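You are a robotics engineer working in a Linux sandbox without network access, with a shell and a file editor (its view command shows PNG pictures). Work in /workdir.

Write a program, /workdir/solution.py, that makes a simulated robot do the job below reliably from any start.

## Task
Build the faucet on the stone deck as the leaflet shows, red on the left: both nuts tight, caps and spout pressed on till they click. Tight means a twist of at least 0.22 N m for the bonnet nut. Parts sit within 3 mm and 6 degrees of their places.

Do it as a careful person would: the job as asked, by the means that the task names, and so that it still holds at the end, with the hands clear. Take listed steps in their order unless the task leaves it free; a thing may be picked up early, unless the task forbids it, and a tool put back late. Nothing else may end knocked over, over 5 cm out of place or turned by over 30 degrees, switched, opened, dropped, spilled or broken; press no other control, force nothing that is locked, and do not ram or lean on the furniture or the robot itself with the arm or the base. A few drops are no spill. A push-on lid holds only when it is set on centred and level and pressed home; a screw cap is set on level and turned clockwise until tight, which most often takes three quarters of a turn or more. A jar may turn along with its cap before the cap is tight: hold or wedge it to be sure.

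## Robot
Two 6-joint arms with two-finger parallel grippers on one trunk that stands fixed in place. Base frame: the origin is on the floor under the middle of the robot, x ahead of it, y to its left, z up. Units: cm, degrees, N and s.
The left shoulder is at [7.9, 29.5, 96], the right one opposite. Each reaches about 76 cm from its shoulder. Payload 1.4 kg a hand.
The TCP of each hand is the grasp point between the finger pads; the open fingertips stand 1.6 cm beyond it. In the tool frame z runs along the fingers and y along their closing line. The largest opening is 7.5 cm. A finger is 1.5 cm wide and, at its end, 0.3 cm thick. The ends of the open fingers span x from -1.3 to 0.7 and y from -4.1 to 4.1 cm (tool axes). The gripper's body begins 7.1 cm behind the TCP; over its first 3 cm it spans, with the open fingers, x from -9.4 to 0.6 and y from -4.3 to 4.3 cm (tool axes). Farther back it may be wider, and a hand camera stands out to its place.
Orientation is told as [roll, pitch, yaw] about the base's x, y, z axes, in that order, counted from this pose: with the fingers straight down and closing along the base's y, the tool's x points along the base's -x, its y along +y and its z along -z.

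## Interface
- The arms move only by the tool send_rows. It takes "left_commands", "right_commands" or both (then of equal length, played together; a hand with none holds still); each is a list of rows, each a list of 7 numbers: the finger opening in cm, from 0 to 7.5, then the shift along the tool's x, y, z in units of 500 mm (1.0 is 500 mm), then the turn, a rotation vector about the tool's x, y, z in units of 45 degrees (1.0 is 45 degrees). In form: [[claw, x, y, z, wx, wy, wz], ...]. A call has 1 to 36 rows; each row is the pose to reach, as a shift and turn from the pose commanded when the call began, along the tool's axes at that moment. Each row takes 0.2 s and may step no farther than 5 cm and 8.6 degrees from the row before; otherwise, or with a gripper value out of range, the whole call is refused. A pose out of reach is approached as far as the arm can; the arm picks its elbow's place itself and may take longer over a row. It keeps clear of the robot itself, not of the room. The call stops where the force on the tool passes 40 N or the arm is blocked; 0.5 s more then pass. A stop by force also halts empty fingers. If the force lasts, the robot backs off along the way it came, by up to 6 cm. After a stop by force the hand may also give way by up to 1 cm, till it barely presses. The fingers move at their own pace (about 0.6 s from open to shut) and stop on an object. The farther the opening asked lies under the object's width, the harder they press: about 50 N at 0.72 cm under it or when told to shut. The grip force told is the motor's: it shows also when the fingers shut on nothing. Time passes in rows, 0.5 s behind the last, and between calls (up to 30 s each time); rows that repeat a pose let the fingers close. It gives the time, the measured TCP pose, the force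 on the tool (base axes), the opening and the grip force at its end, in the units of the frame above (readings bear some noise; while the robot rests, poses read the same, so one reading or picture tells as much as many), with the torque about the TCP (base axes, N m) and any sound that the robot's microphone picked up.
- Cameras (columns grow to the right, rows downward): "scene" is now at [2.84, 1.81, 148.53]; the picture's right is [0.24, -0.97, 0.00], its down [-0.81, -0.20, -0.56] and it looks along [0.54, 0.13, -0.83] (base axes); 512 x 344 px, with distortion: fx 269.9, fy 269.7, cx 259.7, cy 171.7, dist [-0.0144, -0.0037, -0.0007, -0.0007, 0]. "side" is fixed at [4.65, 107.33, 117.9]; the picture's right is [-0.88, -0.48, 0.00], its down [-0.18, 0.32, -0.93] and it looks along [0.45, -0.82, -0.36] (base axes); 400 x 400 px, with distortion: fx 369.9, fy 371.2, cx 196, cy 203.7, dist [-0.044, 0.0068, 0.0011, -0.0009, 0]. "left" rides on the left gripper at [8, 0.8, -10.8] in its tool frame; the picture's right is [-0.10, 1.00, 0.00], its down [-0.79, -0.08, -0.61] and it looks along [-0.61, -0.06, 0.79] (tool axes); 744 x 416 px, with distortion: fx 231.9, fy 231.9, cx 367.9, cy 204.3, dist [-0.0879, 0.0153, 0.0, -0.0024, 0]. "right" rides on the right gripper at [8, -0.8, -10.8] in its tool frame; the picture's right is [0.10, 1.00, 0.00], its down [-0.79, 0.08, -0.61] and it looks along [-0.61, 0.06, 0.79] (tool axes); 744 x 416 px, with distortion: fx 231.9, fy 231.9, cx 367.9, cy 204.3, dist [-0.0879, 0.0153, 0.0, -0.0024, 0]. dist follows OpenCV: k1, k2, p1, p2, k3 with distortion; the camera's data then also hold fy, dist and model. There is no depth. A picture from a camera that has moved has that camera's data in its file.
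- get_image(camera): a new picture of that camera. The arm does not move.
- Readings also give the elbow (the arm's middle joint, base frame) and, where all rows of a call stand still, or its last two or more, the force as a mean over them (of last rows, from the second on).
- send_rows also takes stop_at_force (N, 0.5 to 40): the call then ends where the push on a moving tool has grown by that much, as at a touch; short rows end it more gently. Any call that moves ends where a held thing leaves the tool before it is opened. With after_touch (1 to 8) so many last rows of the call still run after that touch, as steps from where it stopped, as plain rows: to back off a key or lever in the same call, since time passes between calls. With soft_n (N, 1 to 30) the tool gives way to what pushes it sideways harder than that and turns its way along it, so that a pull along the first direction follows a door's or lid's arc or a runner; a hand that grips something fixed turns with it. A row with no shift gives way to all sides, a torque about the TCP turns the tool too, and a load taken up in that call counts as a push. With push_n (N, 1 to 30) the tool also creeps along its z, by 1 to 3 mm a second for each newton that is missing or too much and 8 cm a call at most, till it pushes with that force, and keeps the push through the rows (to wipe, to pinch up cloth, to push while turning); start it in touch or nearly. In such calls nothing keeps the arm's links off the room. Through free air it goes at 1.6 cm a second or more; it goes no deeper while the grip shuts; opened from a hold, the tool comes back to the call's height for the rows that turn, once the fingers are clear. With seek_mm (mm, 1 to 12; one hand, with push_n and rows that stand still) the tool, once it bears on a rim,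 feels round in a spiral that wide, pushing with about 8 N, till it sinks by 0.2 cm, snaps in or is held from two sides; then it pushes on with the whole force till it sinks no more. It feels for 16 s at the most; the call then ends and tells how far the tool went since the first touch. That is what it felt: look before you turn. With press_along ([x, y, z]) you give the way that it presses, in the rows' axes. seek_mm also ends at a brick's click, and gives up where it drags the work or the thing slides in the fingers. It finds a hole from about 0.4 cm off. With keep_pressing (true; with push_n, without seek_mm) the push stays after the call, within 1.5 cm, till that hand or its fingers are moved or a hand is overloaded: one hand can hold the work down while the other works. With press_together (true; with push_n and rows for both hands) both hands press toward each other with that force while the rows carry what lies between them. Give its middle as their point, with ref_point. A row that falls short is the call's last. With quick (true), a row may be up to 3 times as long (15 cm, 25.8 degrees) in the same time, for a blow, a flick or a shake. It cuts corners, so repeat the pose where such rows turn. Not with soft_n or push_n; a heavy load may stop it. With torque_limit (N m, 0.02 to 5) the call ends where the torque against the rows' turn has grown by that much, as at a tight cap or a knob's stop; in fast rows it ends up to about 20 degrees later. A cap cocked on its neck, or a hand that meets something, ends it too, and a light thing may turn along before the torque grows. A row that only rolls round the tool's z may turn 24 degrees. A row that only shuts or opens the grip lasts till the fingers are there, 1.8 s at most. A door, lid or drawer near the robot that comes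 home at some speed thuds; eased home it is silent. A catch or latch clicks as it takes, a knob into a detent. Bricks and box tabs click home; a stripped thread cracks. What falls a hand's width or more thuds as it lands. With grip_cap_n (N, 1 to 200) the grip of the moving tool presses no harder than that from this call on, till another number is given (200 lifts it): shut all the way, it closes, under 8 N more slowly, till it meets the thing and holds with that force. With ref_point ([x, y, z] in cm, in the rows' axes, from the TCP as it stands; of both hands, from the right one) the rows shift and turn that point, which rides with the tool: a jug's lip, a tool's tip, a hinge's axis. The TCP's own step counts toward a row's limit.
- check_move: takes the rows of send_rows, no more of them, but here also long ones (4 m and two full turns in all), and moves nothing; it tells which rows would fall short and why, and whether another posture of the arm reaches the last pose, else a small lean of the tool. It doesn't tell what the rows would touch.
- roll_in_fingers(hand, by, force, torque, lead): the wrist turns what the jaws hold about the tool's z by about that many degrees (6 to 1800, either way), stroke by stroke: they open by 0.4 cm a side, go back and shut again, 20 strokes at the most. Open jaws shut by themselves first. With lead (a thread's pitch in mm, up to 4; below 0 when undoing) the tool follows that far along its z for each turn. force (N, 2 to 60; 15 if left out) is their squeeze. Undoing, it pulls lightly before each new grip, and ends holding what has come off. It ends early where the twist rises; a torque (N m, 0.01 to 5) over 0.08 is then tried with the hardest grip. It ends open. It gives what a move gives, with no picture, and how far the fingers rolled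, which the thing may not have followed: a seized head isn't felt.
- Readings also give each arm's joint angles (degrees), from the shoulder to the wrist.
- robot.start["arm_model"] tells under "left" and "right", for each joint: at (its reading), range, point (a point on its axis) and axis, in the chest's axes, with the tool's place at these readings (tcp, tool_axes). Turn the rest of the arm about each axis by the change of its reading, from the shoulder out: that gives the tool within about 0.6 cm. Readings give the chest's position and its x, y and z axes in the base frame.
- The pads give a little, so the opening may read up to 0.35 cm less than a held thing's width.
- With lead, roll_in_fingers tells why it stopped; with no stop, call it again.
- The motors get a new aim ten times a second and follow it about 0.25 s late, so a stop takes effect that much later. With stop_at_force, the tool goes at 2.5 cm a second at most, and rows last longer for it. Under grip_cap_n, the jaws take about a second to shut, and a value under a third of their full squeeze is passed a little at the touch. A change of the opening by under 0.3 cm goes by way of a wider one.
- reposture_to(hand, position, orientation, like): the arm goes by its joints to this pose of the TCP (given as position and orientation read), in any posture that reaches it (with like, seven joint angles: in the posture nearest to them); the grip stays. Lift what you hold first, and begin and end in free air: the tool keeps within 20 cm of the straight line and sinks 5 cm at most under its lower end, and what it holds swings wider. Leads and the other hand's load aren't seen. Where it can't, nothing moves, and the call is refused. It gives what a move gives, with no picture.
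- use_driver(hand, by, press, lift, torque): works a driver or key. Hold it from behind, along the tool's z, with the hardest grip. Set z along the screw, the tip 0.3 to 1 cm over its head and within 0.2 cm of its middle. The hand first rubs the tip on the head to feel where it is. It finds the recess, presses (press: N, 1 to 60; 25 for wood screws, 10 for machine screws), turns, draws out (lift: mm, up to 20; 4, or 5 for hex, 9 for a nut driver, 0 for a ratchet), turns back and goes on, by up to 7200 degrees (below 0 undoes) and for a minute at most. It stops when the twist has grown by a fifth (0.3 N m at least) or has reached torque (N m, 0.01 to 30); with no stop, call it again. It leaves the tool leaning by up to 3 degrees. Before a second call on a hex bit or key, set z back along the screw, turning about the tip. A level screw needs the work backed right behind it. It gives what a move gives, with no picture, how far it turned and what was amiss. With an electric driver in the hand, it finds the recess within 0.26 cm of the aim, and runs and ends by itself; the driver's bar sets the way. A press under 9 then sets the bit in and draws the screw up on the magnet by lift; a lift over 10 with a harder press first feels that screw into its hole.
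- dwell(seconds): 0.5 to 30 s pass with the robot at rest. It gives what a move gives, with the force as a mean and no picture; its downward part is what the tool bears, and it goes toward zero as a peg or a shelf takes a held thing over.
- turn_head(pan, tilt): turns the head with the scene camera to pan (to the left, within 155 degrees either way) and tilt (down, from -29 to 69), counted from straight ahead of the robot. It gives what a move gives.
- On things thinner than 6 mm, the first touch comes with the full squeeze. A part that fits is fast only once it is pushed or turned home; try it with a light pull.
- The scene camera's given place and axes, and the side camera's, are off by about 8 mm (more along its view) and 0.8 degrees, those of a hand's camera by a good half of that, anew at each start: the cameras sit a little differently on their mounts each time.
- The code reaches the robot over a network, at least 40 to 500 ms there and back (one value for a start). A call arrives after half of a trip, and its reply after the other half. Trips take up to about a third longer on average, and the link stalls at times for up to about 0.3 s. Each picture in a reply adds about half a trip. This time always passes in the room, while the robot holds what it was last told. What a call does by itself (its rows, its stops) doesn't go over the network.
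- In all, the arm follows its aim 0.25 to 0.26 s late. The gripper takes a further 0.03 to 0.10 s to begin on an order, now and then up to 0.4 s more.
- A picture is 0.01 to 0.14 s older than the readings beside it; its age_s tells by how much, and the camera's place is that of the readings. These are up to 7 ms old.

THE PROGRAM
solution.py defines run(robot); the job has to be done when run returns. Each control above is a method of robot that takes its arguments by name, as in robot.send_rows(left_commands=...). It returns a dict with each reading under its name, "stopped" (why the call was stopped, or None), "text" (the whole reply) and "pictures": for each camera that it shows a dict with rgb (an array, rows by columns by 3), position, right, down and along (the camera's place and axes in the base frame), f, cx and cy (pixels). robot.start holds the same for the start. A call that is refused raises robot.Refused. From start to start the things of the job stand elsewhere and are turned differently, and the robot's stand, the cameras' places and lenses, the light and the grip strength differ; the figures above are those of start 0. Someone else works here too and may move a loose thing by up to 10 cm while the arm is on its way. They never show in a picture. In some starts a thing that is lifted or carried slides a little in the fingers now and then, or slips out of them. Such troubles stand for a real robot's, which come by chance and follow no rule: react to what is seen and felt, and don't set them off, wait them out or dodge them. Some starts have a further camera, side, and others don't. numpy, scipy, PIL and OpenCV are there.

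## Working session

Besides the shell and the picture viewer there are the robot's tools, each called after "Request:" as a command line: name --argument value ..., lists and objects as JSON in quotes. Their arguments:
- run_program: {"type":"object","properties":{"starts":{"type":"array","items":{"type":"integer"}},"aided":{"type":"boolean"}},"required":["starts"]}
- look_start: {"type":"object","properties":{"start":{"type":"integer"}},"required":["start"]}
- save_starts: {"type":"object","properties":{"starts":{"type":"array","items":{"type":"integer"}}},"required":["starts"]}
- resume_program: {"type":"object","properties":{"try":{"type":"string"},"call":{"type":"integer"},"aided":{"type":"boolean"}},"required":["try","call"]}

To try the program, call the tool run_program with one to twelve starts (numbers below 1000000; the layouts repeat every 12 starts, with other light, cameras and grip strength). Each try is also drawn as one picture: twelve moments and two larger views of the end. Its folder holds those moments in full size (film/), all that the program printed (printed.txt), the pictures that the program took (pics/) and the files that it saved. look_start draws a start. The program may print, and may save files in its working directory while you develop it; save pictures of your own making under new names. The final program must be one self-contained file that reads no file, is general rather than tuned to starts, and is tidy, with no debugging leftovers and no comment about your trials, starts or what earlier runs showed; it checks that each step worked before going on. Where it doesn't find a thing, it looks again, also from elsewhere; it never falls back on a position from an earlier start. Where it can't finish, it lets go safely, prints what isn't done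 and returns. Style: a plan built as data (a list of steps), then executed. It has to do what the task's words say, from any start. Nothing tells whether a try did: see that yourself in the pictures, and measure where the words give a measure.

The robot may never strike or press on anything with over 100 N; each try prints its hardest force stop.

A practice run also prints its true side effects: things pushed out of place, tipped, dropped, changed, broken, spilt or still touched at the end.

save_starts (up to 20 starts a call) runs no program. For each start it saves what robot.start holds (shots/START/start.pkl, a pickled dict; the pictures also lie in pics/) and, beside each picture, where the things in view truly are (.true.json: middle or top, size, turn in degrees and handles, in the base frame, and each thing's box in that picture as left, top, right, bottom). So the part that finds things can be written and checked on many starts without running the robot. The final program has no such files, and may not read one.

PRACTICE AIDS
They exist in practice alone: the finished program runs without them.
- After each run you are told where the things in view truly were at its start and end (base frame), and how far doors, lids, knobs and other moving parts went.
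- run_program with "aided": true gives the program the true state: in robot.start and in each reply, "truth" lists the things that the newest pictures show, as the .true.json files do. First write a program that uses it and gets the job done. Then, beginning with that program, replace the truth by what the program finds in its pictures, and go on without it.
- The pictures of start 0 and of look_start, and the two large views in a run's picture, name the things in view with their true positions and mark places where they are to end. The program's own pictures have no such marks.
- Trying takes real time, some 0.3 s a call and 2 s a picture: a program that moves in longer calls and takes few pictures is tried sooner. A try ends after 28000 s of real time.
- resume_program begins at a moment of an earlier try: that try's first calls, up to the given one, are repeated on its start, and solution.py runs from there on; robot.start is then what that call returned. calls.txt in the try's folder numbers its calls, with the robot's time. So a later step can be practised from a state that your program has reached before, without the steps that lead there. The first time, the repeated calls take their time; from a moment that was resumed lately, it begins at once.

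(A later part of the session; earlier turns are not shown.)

```bash
cd /workdir && wc -l src/*.py && cat src/70_arm.py && cat src/60_belief.py
```

```text
   118 src/10_geometry.py
   157 src/20_shapes.py
   162 src/30_things.py
   210 src/40_vision.py
   145 src/50_kinematics.py
    77 src/60_belief.py
   142 src/70_arm.py
   303 src/80_scene.py
   339 src/85_planning.py
   270 src/90_worker.py
   290 src/92_fitter.py
    55 src/99_plan.py
  2268 total


# ----------------------------------------------------------------------------------------------
# An arm. Poses handed to it are true poses: it takes out what is known of its own errors.
# ----------------------------------------------------------------------------------------------

SLACK = 0.1  # what a move adds to a joint's error
FULLY_OPEN = 7.5
EASING = np.array([0.1, 0.3, 0.55, 0.8])  # the first and last rows' shares of the full speed: the links are springy


class Mishap(Exception):
    """Something went wrong that another try may mend."""


class Arm:
    UNKNOWNS = ("offset", "flex", "slack", "mount")

    def __init__(self, robot, belief, side):
        self.robot, self.belief, self.side = robot, belief, side
        self.q, self.sounds = np.zeros(6), []
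        self.take(robot.start)
        self.aim, self.aim_lost, self.claw = self.read, False, min(self.gap, FULLY_OPEN)
        belief.fade((side, "offset"), 0.0, 1.3)
        belief.fade((side, "flex"), 0.0, 0.8)
        belief.assign((side, "mount"), belief.fixed(CAMERA_MOUNT[side]), spread(0.42, 0.33))

    def take(self, reply):
        side = self.side
        axes = Rotation.from_euler("xyz", reply[side + "_orientation"], degrees=True).as_matrix() @ FINGERS_DOWN
        self.moved_to(frame(reply[side + "_position"], axes))
        self.gap, self.angles = reply[side + "_finger_gap"], reply[side + "_joint angles"]
        self.force, self.torque = np.array(reply[side + "_ft_force"]), np.array(reply[side + "_ft_torque"])
        self.listen(reply)

    def listen(self, reply):
        """Note the sounds of things that click on or off, with the time and the place of the hand."""
        for heard in re.findall("heard:(.*)", reply.get("text", "")):
            self.sounds += [(reply["time"], self.read[:3, 3], word) for word in re.findall("snap|pop", heard)]

    def moved_to(self, read):
        before, self.read, self.q = self.q, read, solve(self.side, read)[0]
        self.belief.fade((self.side, "slack"), math.exp(-norm(self.q - before) / 15), SLACK)

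    def errors(self, q):
        """How the joints' errors at this posture follow from the unknowns."""
        offset, flex, slack = (self.belief.pick((self.side, name)) for name in self.UNKNOWNS[:3])
        return offset + gravity_load(*forward(self.side, q)[1:])[:, None] * flex + slack

    def hand(self, q=None):
        q = self.q if q is None else q
        errors = self.errors(q)
        pose, points, axes = forward(self.side, q + errors @ self.belief.mean)
        return Estimate(pose, np.c_[np.radians(cross(points, axes)), axes].T @ errors)

    def shape(self):
        hand = self.hand().pose
        return (fingers(round(self.gap, 1)) + PALM + BEHIND_PALM).moved(hand) + tube(links(self.side, hand[None])[0], LINK_RADIUS)

    def joints_for(self, pose):
        q, spare = solve(self.side, pose)
        if spare < min(LEAST_SPARE, solve(self.side, self.hand().pose)[1] - 0.05):
            raise Mishap(f"the {self.side} arm would be stretched too far")
        return q - self.errors(q) @ self.belief.mean

    def play(self, aims, **options):
        """Send poses, as the motors count them, as rows. Tells why they were cut short, if they were."""
        for first in range(0, len(aims), 36):
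            batch = aims[first:first + 36]
            steps = [inverse(self.aim) @ aim for aim in batch]
            rows = [[float(v) for v in (self.claw, *step[:3, 3] / 50, *turn_of(step[:3, :3]) / 45)] for step in steps]
            reply = self.robot.send_rows(**{self.side + "_commands": rows}, **options)
            self.take(reply)
            self.aim = batch[-1]
            if "push_n" in options:
                self.aim, self.aim_lost = frame(self.read[:3, 3], self.aim[:3, :3]), True
            short = step_between(self.aim, self.read, self.aim[:3, 3])
            if reply["stopped"] or norm(short[:3]) > 2.8 or norm(short[3:]) > 8:
                self.aim, self.aim_lost = self.read, True
                return reply["stopped"] or f"the {self.side} hand fell short"
        return None

    def find_aim(self):
        """Rows count from the commanded pose. Where a stop or a push has left that unknown, set it anew."""
        if self.aim_lost:
            self.aim, self.aim_lost = self.read, False
            angles = Rotation.from_matrix(self.read[:3, :3] @ FINGERS_DOWN).as_euler("xyz", degrees=True)
            with contextlib.suppress(self.robot.Refused):
                self.take(self.robot.reposture_to(hand=self.side, position=self.read[:3, 3].tolist(),
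                                                  orientation=angles.tolist(), like=self.angles))

    def follow(self, postures, pace=4.5, **options):
        """Pass through joint postures, easing off and in, at up to pace cm a row. A stretched arm needs time to settle."""
        postures = np.array([solve(self.side, self.aim)[0], *postures])
        aims = [forward(self.side, q)[0] for q in postures]
        steps = np.array([step_between(a, b, a[:3, 3]) for a, b in zip(aims, aims[1:])])
        bends = abs(np.diff(postures[:, :3], axis=0)).max(1)
        marks = np.r_[0, np.cumsum(np.max([norm(steps[:, :3]) / pace, norm(steps[:, 3:]) / 8, bends / pace / 1.3], axis=0) + 1e-6)]
        for count in itertools.count(1):
            speeds = np.append(EASING, 1)[np.minimum(np.minimum(np.arange(count), np.arange(count)[::-1]), len(EASING))]
            if speeds.sum() >= marks[-1]:
                break
        passed = np.cumsum(speeds) / speeds.sum() * marks[-1]
        rows = np.transpose([np.interp(passed, marks, angles) for angles in postures.T])
        settling = int(min(marks[-1], 12 / max(solve(self.side, aims[-1])[1], 2)))
        return self.play([forward(self.side, q)[0] for q in rows] + aims[-1:] * settling, **options)

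    def glide(self, goal, pace=2.5, **options):
        """Move in a straight line."""
        return self.follow([self.joints_for(pose) for pose in line(self.hand().pose, goal)], pace, **options)

    def nudge(self, shift, spin=(0, 0, 0), pivot=None, rows=1, rest=0, **options):
        """Move on from the present aim, so that the joints' trailing is kept as it is."""
        hand = self.hand().pose
        moved = [nudged(hand, np.r_[shift, spin] * min(k / rows, 1), hand[:3, 3] if pivot is None else pivot)
                 for k in range(1, rows + rest + 1)]
        q_aim = solve(self.side, self.aim)[0] - self.joints_for(hand)
        return self.play([forward(self.side, q_aim + self.joints_for(pose))[0] for pose in moved], **options)

    def align(self, goal, pivot, rise, rows=3, **options):
        """Nudge the hand by what it lacks of the goal at the pivot. In height, though, it goes just by this rise."""
        step = step_between(self.hand().pose, goal, pivot)
        return self.nudge((*step[:2], rise), step[3:], pivot, rows, **options)

    def grip(self, claw, rows=1, **options):
        self.claw = claw
        return self.play([self.aim] * rows, **options)

    def downward(self, force):
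        """The options that make a move press down."""
        return {"push_n": force, "press_along": (-self.hand().pose[2, :3]).tolist()}

    def press(self, force, rows, **options):
        return self.play([self.aim] * rows, **self.downward(force), **options)

    def look(self):
        """A picture from the hand. Its camera's place is the newest reading of the hand's."""
        reply = self.robot.get_image(camera=self.side)
        self.listen(reply)
        view = View(reply["pictures"][self.side])
        self.moved_to(view.pose @ inverse(CAMERA_MOUNT[self.side]))
        return view


# ----------------------------------------------------------------------------------------------
# Belief: one Kalman filter over the arms' errors, the cameras' mounts and the poses of things.
# ----------------------------------------------------------------------------------------------

def carry(T):
    """Turns a step about the origin of the frame T into one about the origin that T is given from."""
    R = T[:3, :3]
    return np.block([[R, np.radians(cross(T[:3, 3], R.T).T)], [np.zeros((3, 3)), R]])


@dataclass
class Estimate:
    """A pose, and its step about the origin for an error in each unknown."""
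    pose: np.ndarray
    sway: np.ndarray

    def __matmul__(self, other):
        if isinstance(other, Estimate):
            return Estimate(self.pose @ other.pose, self.sway + carry(self.pose) @ other.sway)
        return Estimate(self.pose @ other, self.sway)

    def inverse(self):
        back = inverse(self.pose)
        return Estimate(back, -carry(back) @ self.sway)

    def about(self, pivot):
        return carry(frame(-pivot)) @ self.sway


class Belief:
    """Each name stands for six unknowns: a pose, or one number for each joint."""

    def __init__(self, names):
        self.slots = {name: slice(6 * i, 6 * i + 6) for i, name in enumerate(names)}
        self.mean, self.cov = np.zeros(6 * len(names)), np.zeros((6 * len(names),) * 2)
        self.poses = {}

    def pick(self, name):
        return np.eye(len(self.mean))[self.slots[name]]

    def fixed(self, pose):
        return Estimate(pose, np.zeros((6, len(self.mean))))

    def frame(self, name):
        return Estimate(self.poses[name], carry(frame(self.poses[name][:3, 3])) @ self.pick(name))

    def doubt(self, estimate, pivot):
        return estimate.about(pivot) @ self.cov @ estimate.about(pivot).T

    def blur(self, name, noise):
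        self.cov[self.slots[name], self.slots[name]] += noise

    def fade(self, name, keep, sigma):
        """Forget part of what is known of these unknowns."""
        slot = self.slots[name]
        self.mean[slot] *= keep
        self.cov[slot] *= keep
        self.cov[:, slot] *= keep
        self.blur(name, np.diag((1 - keep ** 2) * sigma ** 2 * np.ones(6)))

    def assign(self, name, estimate, noise):
        change = np.eye(len(self.mean))
        change[self.slots[name]] = estimate.about(estimate.pose[:3, 3])
        self.poses[name], self.cov = estimate.pose, change @ self.cov @ change.T
        self.blur(name, noise)

    def learn(self, H, before, step, after):
        """A measurement moved H by step, and narrowed its covariance from before to after."""
        gain = self.cov @ H.T @ np.linalg.inv(before)
        self.cov = self.cov - gain @ (before - after) @ gain.T
        self.cov = (self.cov + self.cov.T) / 2
        change = gain @ step
        self.mean += change
        for name, pose in self.poses.items():
            self.poses[name] = nudged(pose, change[self.slots[name]], pose[:3, 3])
```

```bash
cd /workdir && cat src/90_worker.py
```

```text
# ----------------------------------------------------------------------------------------------
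# The worker: moving about, looking, taking things and letting them go.
# ----------------------------------------------------------------------------------------------

PARKED = {side: polar(side, -50 * MIRROR[side], 28, 101, 12) for side in SIDES}
# For each round of looking about: the head's turn, and each hand's lookouts as bearing, radius and lean.
ROUNDS = ((0, {"left": ((25, 36, 10), (-5, 44, 15), (-30, 36, 5)), "right": ((-15, 36, 10), (15, 44, 15), (40, 40, 5))}),
          (20, {"left": ((20, 52, 25), (0, 55, 30), (-18, 52, 25)), "right": ((-10, 50, 25), (15, 55, 30), (35, 55, 30))}),
          (-25, {"left": ((55, 34, 0), (5, 28, 0), (-45, 32, 0)), "right": ((-35, 32, 0), (0, 28, 0), (45, 30, 0))}))
SHOVED = spread((0.7, 0.7, 0.05), (1, 1, 8))


class Worker:
    def __init__(self, robot):
        self.robot, self.scene = robot, Scene()
        self.arms = {side: Arm(robot, self.scene.belief, side) for side in SIDES}
        self.out = set(SIDES)  # the arms that are not parked
        self.holds = {}  # how each arm has its fingers round a thing
        self.origins = {}  # where each thing was last picked up
        self.unseen = set()  # the things that were not where the last picture should have shown them
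        self.head = robot.start["head pan, tilt"]

    def held(self, arm):
        return next((thing for thing in self.scene.parts if thing.holder is arm), None)

    def checked(self, arm, stopped):
        """Make sure that a move went through, and that what the hand held is still in it."""
        thing = self.held(arm)
        if thing and arm.gap < 0.15 + (self.holds[arm].grip.width - 0.6) * bool(stopped):
            self.scene.forget(thing)
            raise Mishap(f"the {thing.kind.name} slipped out of the fingers")
        if stopped:
            raise Mishap(stopped)

    def move(self, arm, goal, pace=2.5):
        self.checked(arm, arm.glide(goal, pace))

    def body(self, arm):
        """Balls that fill the hand and what it holds."""
        thing = self.held(arm)
        if not thing:
            return hand_balls(arm.side, round(arm.gap, 1), arm.claw)
        skin = apply(self.scene.belief.poses[thing], thing.shape.skin)
        return np.vstack([np.c_[skin, np.full(len(skin), 0.1)], hand_balls(arm.side, round(arm.gap, 1))])

    def obstacles(self, arm):
        return self.scene.solids([self.held(arm)]) + self.arms[OTHER[arm.side]].shape()

    def travel(self, arm, goal):
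        arm.find_aim()
        stops = plan_way(self.obstacles(arm), arm.side, arm.hand().pose, goal, self.body(arm))
        if stops is None:
            raise Mishap(f"the {arm.side} hand has no clear way")
        for stop in stops:
            self.move(arm, stop, 3.5 if self.held(arm) else 4.5)

    def creep(self, arm, miss, way, backs):
        """Close in on a goal, coming against this way. miss tells the shift that is still to go."""
        for back in backs:
            self.checked(arm, arm.nudge(miss() + back * way, rows=2))
        for _ in range(3):
            if norm(cross(miss(), way)) > 0.1:
                self.checked(arm, arm.nudge(miss() + backs[-1] * way, rows=2))

    def park(self, *sides):
        for side in SIDES:
            if side in sides and side in self.out:
                self.travel(self.arms[side], PARKED[side])
                self.out.remove(side)

    def employ(self, side):
        """That arm, with the other out of its way."""
        self.park(OTHER[side])
        self.out.add(side)
        return self.arms[side]

    def upset(self, thing):
        """How the thing may have shifted unseen."""
        if isinstance(thing.holder, Arm):
            held = self.scene.belief.poses[thing]
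            about_pads = carry(frame(PAD - held[:3, 3]))
            return about_pads @ spread((0.4, 0.02, 0.4), (0.3, 8, 0.3)) @ about_pads.T + spread((0, 0, 0.3), 0, held[:3, :3])
        if thing is self.scene.deck:
            return spread((0.5, 0.5, 0.01), (0.05, 0.05, 1.5))
        if thing.fitted:
            return spread(0, (0, 0, 12)) if thing.kind.period else None
        return SHOVED

    def study(self, shot, things):
        """Only a near shot tells whether a thing has shifted, and a hand sees too little of the spout that it holds."""
        for thing in self.scene.known(things):
            telling = norm(self.scene.foot(thing) - shot.view.eye) < 35 and not (thing.kind is SPOUT and thing.holder is shot.arm)
            seen = self.scene.observe(shot, thing, self.upset(thing) if telling else None)
            if seen is not None:
                (self.unseen.discard if seen else self.unseen.add)(thing)

    def look(self, arm, *things):
        """Take a picture from the hand, and mend from it what is believed of these things."""
        shot = Shot(arm.look(), arm, arm.q, arm.gap)
        self.study(shot, things)
        return shot

    def look_out(self, arm, bearing, radius, lean, height=98):
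        arm.claw, obstacles = FULLY_OPEN, self.scene.solids()
        lookouts = [within_reach(arm.side, polar(arm.side, bearing, radius, height + rise, lean)) for rise in (0, 3, 6, 9)]
        room = clearances(obstacles, arm.side, lookouts, self.body(arm))[0].min(1)
        self.travel(arm, lookouts[np.minimum(room, 3).argmax()])
        shot = self.look(arm)
        self.scene.calibrate(shot)
        return shot

    def look_round(self, point):
        """Two shots of the surroundings of a point."""
        side = min(SIDES, key=lambda side: norm(point - SHOULDER[side]) - 8 * (side in self.out))
        arm, radius = self.employ(side), np.clip(norm((point - SHOULDER[side])[:2]) - 8, 28, 55)
        shots = [self.look_out(arm, heading(outward(side, point)) + aside, radius, max(0, 1.5 * (radius - 36)), 94)
                 for aside in (-8, 8)]
        for shot in shots:
            self.study(shot, [self.scene.deck, *self.scene.trays])
        return shots

    def look_from_head(self, pan):
        self.park(*SIDES)
        self.robot.turn_head(pan=self.head[0] + pan, tilt=self.head[1])
        shot = Shot(View(self.robot.get_image(camera="scene")["pictures"]["scene"]))
        belief, pose = self.scene.belief, shot.view.pose
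        belief.assign("head", belief.fixed(pose), spread((0.7, 0.7, 1.2), 0.7, pose[:3, :3]))
        return shot

    def survey(self, things):
        """Look over the whole bench, from ever new places, till these things are found.
        As one part may have been taken for another, each further round judges the untouched ones anew."""
        scene, earlier = self.scene, []
        for pan, lookouts in ROUNDS:
            fresh = [self.look_out(self.employ(side), *lookout) for side in SIDES for lookout in lookouts[side]]
            shots = [self.look_from_head(pan), *fresh, *earlier]
            for shot, thing in itertools.product(shots, scene.known([scene.deck, *scene.trays])):
                scene.observe(shot, thing)
            for thing in scene.known(scene.parts + scene.rings) if earlier else ():
                if thing.on_stand:
                    del scene.belief.poses[thing]
            if scene.find([scene.deck], shots):
                scene.find(scene.trays, shots)
                scene.find(scene.parts + scene.rings, shots)
            if scene.known(things) == things:
                return
            earlier = fresh
        raise Mishap("cannot find the " + ", ".join(thing.kind.name for thing in things if not scene.known([thing])))

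    def confirm(self, arm, thing, *others):
        """Look whether the thing is still where the hand is heading."""
        before = self.scene.foot(thing)
        self.unseen.discard(thing)
        self.look(arm, *others, thing)
        if thing in self.unseen and not thing.fitted:
            self.scene.give_up(thing)
            raise Mishap(f"the {thing.kind.name} is not where it was")
        if norm(self.scene.foot(thing) - before) > 1.5:
            raise Mishap(f"the {thing.kind.name} has moved")

    def neighbours(self, thing):
        scene = self.scene
        return [other for other in scene.known()
                if other is not thing and (other.kind.large or norm(scene.foot(other) - scene.foot(thing)) < 14)]

    def approach(self, thing, hold):
        """Bring the open hand round the thing."""
        def goal(back=0.0):
            return hold.hand(scene.pose(thing), back)

        scene, arm = self.scene, self.employ(hold.side)
        arm.claw = hold.grip.opening
        self.travel(arm, within_reach(arm.side, goal(hold.clear(thing, scene.pose(thing)) + 2.5), 1.5))
        self.holds[arm] = hold
        self.confirm(arm, thing, *self.neighbours(thing))
        self.move(arm, goal(2.0))
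        self.confirm(arm, thing)
        self.creep(arm, lambda: (goal() - arm.hand().pose)[:3, 3], hold.way(goal()), (1.2, 0.6, 0.25, 0.0))
        tips = apply(goal(), FINGER_END)
        if tips[2] < scene.floor(tips) + 0.2:
            arm.press(2, 4)
        return arm

    def shut(self, arm, thing):
        arm.grip(0.0, grip_cap_n=thing.kind.squeeze)
        if not -0.55 < arm.gap - self.holds[arm].grip.width < 0.3 or arm.gap < 0.15:
            if thing in self.unseen or not thing.fitted:
                self.scene.give_up(thing)
            raise Mishap(f"the fingers missed the {thing.kind.name}")

    def pick_up(self, thing, hold):
        scene, arm = self.scene, self.approach(thing, hold)
        self.shut(arm, thing)
        self.origins[thing], lift = scene.pose(thing), 4 + thing.kind.sunk * thing.on_stand
        if thing.on_stand and thing.kind.has_stand:
            scene.empty_stands[thing] = scene.pose(thing)
        thing.on_stand = False
        scene.pinch(thing, arm, apply(hold.hand(np.eye(4)), PAD))
        self.move(arm, within_reach(arm.side, shifted(arm.hand().pose, Z * lift), 1.0), 2.0)
        self.look(arm, thing)

    def withdraw(self, arm, thing):
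        """Ease off, as fingers that open under a load spring; then open them and draw them clear of the thing."""
        arm.find_aim()
        hold, hand = self.holds.pop(arm), arm.hand().pose
        arm.grip(hold.grip.opening)
        for back in (2.0, hold.clear(thing, self.scene.pose(thing)) + 1.0):
            self.move(arm, within_reach(arm.side, shifted(hand, hold.way(hand) * back), 1.0))

    def hand_for(self, arm, hold, target):
        """The hand's pose that brings what it holds to the target, spun about the target's axis as the hold has it."""
        thing = self.held(arm)
        hand = inverse(self.scene.belief.poses[thing])
        spin = wrap(heading(hold.hand(np.eye(4))[:3, 1]) - heading(hand[:3, 1]))
        if thing.kind.period and abs(wrap(spin, thing.kind.period)) < 6:
            spin -= wrap(spin, thing.kind.period)
        self.holds[arm] = replace(self.holds[arm], head_on=hold.head_on)
        return target @ upright(0, spin) @ hand

    def set_down(self, arm, hold, pose, rest):
        """Let go of the held thing in this pose. Unless it then stands as it was put, it has to be found again."""
        thing, scene = self.held(arm), self.scene
        self.travel(arm, within_reach(arm.side, self.hand_for(arm, hold, shifted(pose, Z * 3.5)), 1.5))
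        self.look(arm, scene.deck, thing)
        self.move(arm, self.hand_for(arm, hold, shifted(pose, Z * 0.6)), 1.5)
        arm.press(3, 6)
        thing.rest = rest
        scene.settle(thing, scene.pose(thing))
        self.withdraw(arm, thing)
        if pose[2, 2] < 0.99:
            scene.forget(thing)

    def drag(self, thing, hook, slide):
        """Slide a hollow thing along with the fingertips in its top."""
        def goal(over=0.0):
            return hook.hand(scene.foot(thing) + Z * (thing.kind.height + over))

        scene, arm = self.scene, self.employ(hook.side)
        arm.claw = 0.0
        self.travel(arm, within_reach(arm.side, goal(5), 1.5))
        self.confirm(arm, thing, *self.neighbours(thing))
        self.move(arm, within_reach(arm.side, goal(2), 0.9), 1.0)
        self.confirm(arm, thing)
        self.creep(arm, lambda: (goal() - arm.hand().pose)[:3, 3], Z, (1.2, 0.7, 0.35))
        arm.press(2, 5)
        before = arm.hand().pose
        arm.nudge(slide, rows=min(36, math.ceil(norm(slide) / 0.4)), **arm.downward(2))
        scene.settle(thing, shifted(scene.pose(thing), (arm.hand().pose - before)[:3, 3]))
        scene.forget(thing)
        arm.find_aim()
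        self.move(arm, within_reach(arm.side, shifted(arm.hand().pose, Z * 3), 1.0), 1.0)

    def recover(self):
        """After a mishap: lift what is still held, and draw empty hands clear."""
        for arm, hold in list(self.holds.items()):
            arm.find_aim()
            hand = arm.hand().pose
            if not self.held(arm):
                arm.grip(self.holds.pop(arm).grip.opening)
            arm.glide(within_reach(arm.side, shifted(hand, (Z if self.held(arm) else hold.way(hand)) * 6), 1.5), 2.0)

    def stand_clear(self):
        """Put back what is still held, and park the arms."""
        for arm in self.arms.values():
            thing = self.held(arm)
            if thing:
                self.set_down(arm, self.holds[arm], self.origins[thing], thing.rest)
        self.park(*SIDES)
```

```bash
cd /workdir && cat src/92_fitter.py src/99_plan.py
```

```text
# ----------------------------------------------------------------------------------------------
# The fitter: the steps that the plan is made of.
# ----------------------------------------------------------------------------------------------

@dataclass(frozen=True)
class Seat:
    """How a part goes onto its post. Heights are those of its foot over the slab."""
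    height: float
    entry: float  # here it is level with the top of what it goes onto
    mouth: float  # here the close fit begins
    force: float
    click_forces: tuple = ()  # if it has to click: what to go on with after the first force


CAP_SEAT = Seat(7.0, 7.72, 7.72, 5, (6, 12))
SEATS = {RED_CARTRIDGE: Seat(0.0, 2.1, 2.1, 9), BLUE_CARTRIDGE: Seat(0.0, 2.1, 2.1, 9), NUT: Seat(1.6, 7.72, 4.8, 6),
         TALL_BASE: Seat(0.0, 7.72, 3.6, 7), HANDLE: Seat(4.8, 7.72, 7.72, 8), RED_CAP: CAP_SEAT, BLUE_CAP: CAP_SEAT,
         GASKET: Seat(0.0, 5.8, 5.8, 4), LOW_BASE: Seat(0.5, 5.8, 5.8, 6), ROD: Seat(0.0, 3.1, 3.1, 4),
         ROD_CAP: Seat(8.4, 9.4, 9.4, 3, (3, 8)), SPOUT: Seat(2.7, 5.8, 5.8, 8, (8, 14))}
CORES = RED_CARTRIDGE, BLUE_CARTRIDGE, ROD  # the parts that others are threaded onto
TIGHT, TIGHT_HEIGHT = 0.5, 1.2  # N m as read, with the wrist's friction in it; where a nut then sits
SQUARE = 3.0  # degrees
ROCKING = (0, 0), (3, 0), (1, 2.5), (1, -2.5), (-2, 0)  # degrees ahead and aside
SINKING = 0.022  # cm that the hand's reading sinks for each N that it presses
MOST_CARRIES = 7


class Fitter(Worker):
    def __init__(self, robot):
        super().__init__(robot)
        self.parts = {}  # by kind and post
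        self.leg = None

    def part(self, kind, post):
        """The part that goes there. Of two alike, each goes to the post on its side."""
        if (kind, post) not in self.parts:
            deck = self.scene.pose(self.scene.deck)
            free = [thing for thing in self.scene.parts if thing.kind is kind and thing not in self.parts.values()]
            self.parts[kind, post] = max(self.scene.known(free), default=free[0],
                                         key=lambda thing: POSTS[post][1] * deck[:3, 1] @ self.scene.foot(thing))
        return self.parts[kind, post]

    def stack(self, post):
        """The parts that are on the post."""
        return [thing for (_, its_post), thing in self.parts.items() if its_post == post and thing.fitted]

    def bearer(self, kind, post):
        """What such a part is fitted to: the cartridge or rod in the post, or else the deck."""
        return next((thing for thing in self.stack(post) if thing.kind in CORES and kind not in CORES), self.scene.deck)

    def on_axis(self, kind, post, height):
        """The pose of such a part at this height on the post, leaning as its bearer does."""
        deck, bearer = self.scene.pose(self.scene.deck), self.bearer(kind, post)
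        if bearer is self.scene.deck:
            return deck @ on_post(post, height)
        core = self.scene.belief.poses[bearer]
        return deck @ frame(apply(core, Z * height), turn_onto(Z, core[:3, 2]))

    def on_deck(self, thing):
        """The height of the thing's foot over the slab, and how far it is turned from its proper way."""
        pose = inverse(self.scene.pose(self.scene.deck)) @ self.scene.pose(thing)
        return pose[2, 3] - SLAB_TOP, wrap(heading(pose[:3, 0]), thing.kind.period) if thing.kind.period else 0.0

    def clicked(self, post):
        """Whether the last sound that was heard while a hand was at this post was that of clicking on."""
        back = inverse(self.scene.pose(self.scene.deck))
        sounds = sorted((sound for arm in self.arms.values() for sound in arm.sounds), key=lambda sound: sound[0])
        words = [word for _, place, word in sounds if post == min(POSTS, key=lambda at: norm(apply(back, place)[:2] - POSTS[at]))]
        return words[-1:] == ["snap"]

    def mount(self, thing, post, height, yaw, seated=None):
        """The part is on its post: at this height, or down on its seat."""
        scene, seated = self.scene, seated or SEATS[thing.kind].height
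        drop, bearer = max(height - seated, 0) / 2, self.bearer(thing.kind, post)
        pose = inverse(scene.pose(bearer)) @ self.on_axis(thing.kind, post, seated + drop) @ upright(0, yaw)
        thing.holder, thing.rest, thing.on_stand = bearer, UPRIGHT, False
        scene.belief.assign(thing, scene.belief.fixed(pose), spread((0.04, 0.04, 0.12 + drop), (1, 1, 4)))

    def leave(self, arm, thing, post, height, yaw):
        """Let go of a part on its post, and look how it sits."""
        self.mount(thing, post, height, yaw)
        self.withdraw(arm, thing)
        self.look(arm, self.scene.deck, *self.stack(post))

    def find_all(self):
        self.survey([self.scene.deck, *self.scene.parts])

    def search(self, thing, post):
        """Find a part whose place is unknown: first on its post or its stand, and round where it was last seen."""
        def may_be(pose):
            return norm((near - pose[:3, 3])[:2]) < 4 and not scene.distrust(kind, pose)

        def borne_out():
            if all(scene.match(shot, thing, scene.estimate(thing))[0].score > kind.faint for shot in shots):
                self.study(shots[0], [thing])
                self.unseen.add(thing)
                return True
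            scene.forget(thing)

        scene, kind = self.scene, thing.kind
        if thing in scene.last_seen:
            near = scene.last_seen[thing]
            shots = self.look_round(near)
            for yaw in np.arange(0, kind.period or 1, 15) if may_be(self.on_axis(kind, post, SEATS[kind].height)) else ():
                self.mount(thing, post, SEATS[kind].height + 1, yaw)
                if borne_out():
                    return
            if thing in scene.empty_stands and may_be(scene.empty_stands[thing]):
                thing.rest = frame(Z * kind.raised)
                scene.settle(thing, scene.empty_stands[thing])
                if borne_out():
                    thing.on_stand = True
                    del scene.empty_stands[thing]
                    return
            if scene.find([thing], shots, (near[:2] - 18, near[:2] + 18)):
                return
        self.survey([thing])

    def fit(self, kind, post):
        scene, seat, thing = self.scene, SEATS[kind], self.part(kind, post)
        for _ in range(MOST_CARRIES):
            if not scene.known([thing]):
                self.search(thing, post)
            if thing.fitted:
                return
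            if not thing.holder:
                lowest = seat.height + kind.raised
                goal = self.on_axis(kind, post, lowest), seat.entry + 1 - lowest
                self.leg = plan_leg(scene, thing, scene.pose(thing), *goal)
                if not self.leg:
                    hook, slide = plan_drag(scene, thing, *goal) if kind.hollow and not thing.fallen else (None, None)
                    if not hook:
                        (scene.give_up if thing.fallen else scene.forget)(thing)
                        raise Mishap(f"the {kind.name} is out of reach")
                    self.drag(thing, hook, slide)
                    continue
                self.pick_up(thing, self.leg.take)
            if self.leg.stop:
                self.set_down(thing.holder, self.leg.put, self.leg.stop.put.pose, self.leg.stop.rest)
            else:
                (self.slip_on if kind is SPOUT else self.insert)(thing.holder, self.leg.put, post)
        raise Mishap(f"the {kind.name} does not get to its place")

    def insert(self, arm, hold, post):
        def hand(height):
            return self.hand_for(arm, hold, self.on_axis(thing.kind, post, height))

        def miss(height):
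            return lambda: self.on_axis(thing.kind, post, height)[:3, 3] - scene.foot(thing)

        def stuck():
            return self.on_deck(thing)[0] + SINKING * seat.force > seat.mouth - 0.35 and not self.clicked(post)

        scene, thing = self.scene, self.held(arm)
        seat, watched = SEATS[thing.kind], (scene.deck, *self.stack(post), thing)
        self.travel(arm, within_reach(arm.side, hand(seat.entry + 3.5), 1.5))
        self.look(arm, *watched)
        self.move(arm, hand(seat.entry + 1.4), 1.0)
        self.look(arm, *watched)
        self.creep(arm, miss(seat.entry), Z, (0.9, 0.6, 0.35))
        self.look(arm, *watched)
        self.creep(arm, miss(seat.mouth), Z, np.arange(0.2, seat.entry - seat.mouth + 0.21, 0.7)[::-1])
        arm.press(seat.force, 6 + round((seat.mouth - seat.height) * 3.5))
        if stuck():
            arm.press(max(seat.force, 8), 5, seek_mm=4)
        self.checked(arm, stuck() and f"the {thing.kind.name} does not go on")
        height, yaw = self.on_deck(thing)
        self.click(arm, seat, post, hand(seat.height))
        self.leave(arm, thing, post, height + SINKING * seat.force, yaw)

    def slip_on(self, arm, hold, post):
        """For a part that is held so high that the hand sees neither its foot nor the post: the other hand watches.
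        A push makes the wrist give way and the foot slide outward. So the foot is aimed a little short, is pushed
        only while it is on that aim, and once it is well on the post it is left to slide down."""
        def short():
            return -0.1 * outward(arm.side, scene.foot(thing))

        def hand(height):
            return shifted(self.hand_for(arm, hold, self.on_axis(thing.kind, post, height)), short())

        def lower(by):
            self.checked(arm, arm.align(within_reach(arm.side, hand(self.on_deck(thing)[0]), 0.7), scene.foot(thing), -by))

        scene, thing, watcher = self.scene, self.held(arm), self.arms[OTHER[arm.side]]
        entry, watched = SEATS[thing.kind].entry, (scene.deck, *self.stack(post), thing)
        self.travel(arm, within_reach(arm.side, hand(entry + 4), 1.5))
        self.look(arm, *watched)
        for over in (2.6, 2.0):
            lower(max(self.on_deck(thing)[0] - entry - over, 0))
        self.out.add(watcher.side)
        watcher.claw, sights = FULLY_OPEN, apply(self.on_axis(thing.kind, post, entry), np.outer((0.7, 0.2, 9), Z))
        shunned = joined([(thing.shape.moved(scene.pose(thing)) + arm.shape()).moved(frame(Z * -drop)) for drop in (0, 5, 10)])
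        for lookout in plan_watch(scene.solids([thing]) + arm.shape(), shunned, watcher.side, sights):
            self.travel(watcher, lookout)
            self.look(watcher, *watched)
        to_go, waits = self.on_deck(thing)[0] - entry + 3.4, 0
        while self.on_deck(thing)[0] > entry - 1.2:
            if to_go < 0:
                raise Mishap(f"the {thing.kind.name} does not go on")
            height = self.on_deck(thing)[0]
            astray = norm(self.on_axis(thing.kind, post, height)[:3, 3] + short() - scene.foot(thing)) > 0.16
            waits = (waits + 1) % 4 if astray and height < entry + 0.8 else 0
            lower(0.4 * (not waits))
            to_go -= 0.4 * (not waits)
            self.look(watcher, *watched)
        self.leave(arm, thing, post, *self.on_deck(thing))

    def click(self, arm, seat, post, proper):
        """Press till it clicks. That takes the part in line with its post, but the joints give way under the load:
        so the hand is brought back to its proper pose, and rocked about it."""
        pivot = self.scene.pose(self.scene.deck) @ on_post(post, seat.height)
        for force, (ahead, aside) in itertools.product(seat.click_forces, ROCKING):
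            if not self.clicked(post):
                rocked = swung(proper, turn(turn(Z * hand_yaw(proper)) @ (aside, ahead, 0)), pivot[:3, 3])
                arm.align(rocked, pivot[:3, 3], 0.0, 5, **arm.downward(force))

    def regrip(self, thing, angle=0.0):
        """Bring a hand round a part on its post. Gives the arm, and how much of this turn it can make."""
        hold, stroke = plan_stroke(self.scene, thing, angle)
        if not hold:
            raise Mishap(f"the {thing.kind.name} is out of reach")
        return self.approach(thing, hold), stroke

    def press_home(self, kind, post):
        """Unless a part has clicked, or is seen to be down on its seat, press it again."""
        def home(play):
            return self.clicked(post) if seat.click_forces else self.on_deck(thing)[0] < seat.height + play

        self.fit(kind, post)
        seat, thing = SEATS[kind], self.part(kind, post)
        if home(0.25) and (seat.click_forces or thing not in self.unseen):
            return
        arm, _ = self.regrip(thing)
        self.shut(arm, thing)
        proper = arm.hand().pose
        arm.press(seat.force if seat.click_forces else 14, 8)
        self.click(arm, seat, post, proper)
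        self.leave(arm, thing, post, *self.on_deck(thing))
        if not home(0.4):
            raise Mishap(f"the {kind.name} does not go home")

    def swing(self, arm, pose, angle, **options):
        """Turn the hand round the axis of this pose, till it is that far from where its hold has it."""
        hold = self.holds[arm]
        now = wrap(hand_yaw(arm.hand().pose) - hand_yaw(hold.hand(pose)))
        angles = np.linspace(now, angle, math.ceil(abs(angle - now) / 8) + 2)[1:]
        return arm.follow([arm.joints_for(hold.hand(pose @ upright(0, a))) for a in angles], **options)

    def tighten(self, kind, post):
        def twist():
            return (arm.torque + cross(arm.hand().pose[:3, 3] - pose[:3, 3], arm.force) / 100)[2]

        self.fit(kind, post)
        nut = self.part(kind, post)
        (arm, stroke), pose = self.regrip(nut, -360), self.scene.pose(nut)
        for _ in range(round(1800 / -stroke)):
            self.shut(arm, nut)
            stopped = self.swing(arm, pose, stroke, torque_limit=0.15)
            for _ in range(5 * bool(stopped)):
                if twist() < TIGHT:
                    arm.nudge(0 * Z, -4 * Z, pose[:3, 3], rest=2)
            if twist() >= TIGHT:
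                self.mount(nut, post, TIGHT_HEIGHT, 0.0, TIGHT_HEIGHT)
                return self.withdraw(arm, nut)
            arm.grip(self.holds[arm].grip.opening)
            arm.find_aim()
            pose = shifted(pose, Z * stroke / 3600)
            self.checked(arm, self.swing(arm, pose, 0.0))
        raise Mishap("the nut does not get tight")

    def square(self, kind, post):
        """Turn a part on its post till it points the proper way. One that clicks is lifted, lest it lock on the way."""
        self.fit(kind, post)
        thing, lift = self.part(kind, post), Z * 1.3 * bool(SEATS[kind].click_forces)
        for _ in range(5):
            if abs(self.on_deck(thing)[1]) < SQUARE + 1.5 * (kind is SPOUT and self.clicked(post)):
                return
            arm, stroke = self.regrip(thing, -self.on_deck(thing)[1])
            self.shut(arm, thing)
            (height, yaw), before = self.on_deck(thing), hand_yaw(arm.hand().pose)
            arm.nudge(lift, rows=3)
            self.swing(arm, shifted(self.scene.pose(thing), lift), stroke, torque_limit=0.5)
            self.leave(arm, thing, post, height, yaw + hand_yaw(arm.hand().pose) - before)
        raise Mishap(f"the {kind.name} does not turn into line")

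    def inspect(self):
        for shot in self.look_round(self.scene.foot(self.scene.deck)):
            self.study(shot, self.parts.values())


# ----------------------------------------------------------------------------------------------
# The plan, in the leaflet's order. A step that finds its work done only checks it.
# ----------------------------------------------------------------------------------------------

def steps(actions, *parts):
    return [(action, kind, post) for kind, post in parts for action in actions.split()]


def pair(hot, cold=None):
    return (hot, "hot"), (cold or hot, "cold")


PLAN = [
    ("find_all",),
    *steps("fit press_home", *pair(RED_CARTRIDGE, BLUE_CARTRIDGE)),
    *steps("fit press_home tighten", *pair(NUT)),
    *steps("fit press_home", *pair(TALL_BASE)),
    *steps("fit press_home square", *pair(HANDLE)),
    *steps("fit press_home", *pair(RED_CAP, BLUE_CAP)),
    *steps("fit press_home", (GASKET, "shank"), (LOW_BASE, "shank"), (ROD, "guide"), (ROD_CAP, "guide")),
    *steps("fit square press_home", (SPOUT, "shank")),
    ("inspect",),
    *steps("square", *pair(HANDLE), (SPOUT, "shank")),
    *steps("press_home", *pair(RED_CAP, BLUE_CAP), (ROD_CAP, "guide"), (SPOUT, "shank")),
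]
TRIES = 8


def describe(step):
    return " ".join(getattr(word, "name", word) for word in step)


def carry_out(fitter, step):
    """Tells whether the step was done."""
    for attempt in range(TRIES):
        try:
            if attempt:
                fitter.recover()
            getattr(fitter, step[0])(*step[1:])
            return True
        except (Mishap, fitter.robot.Refused) as mishap:
            print(f"{describe(step)}: {mishap}")
    return False


def run(robot):
    fitter = Fitter(robot)
    left = list(itertools.dropwhile(lambda step: carry_out(fitter, step), PLAN))
    if left:
        with contextlib.suppress(Mishap, robot.Refused):
            fitter.recover()
    carry_out(fitter, ("stand_clear",))
    print("Not done: " + "; ".join(map(describe, left)) if left else "The faucet is built.")
```

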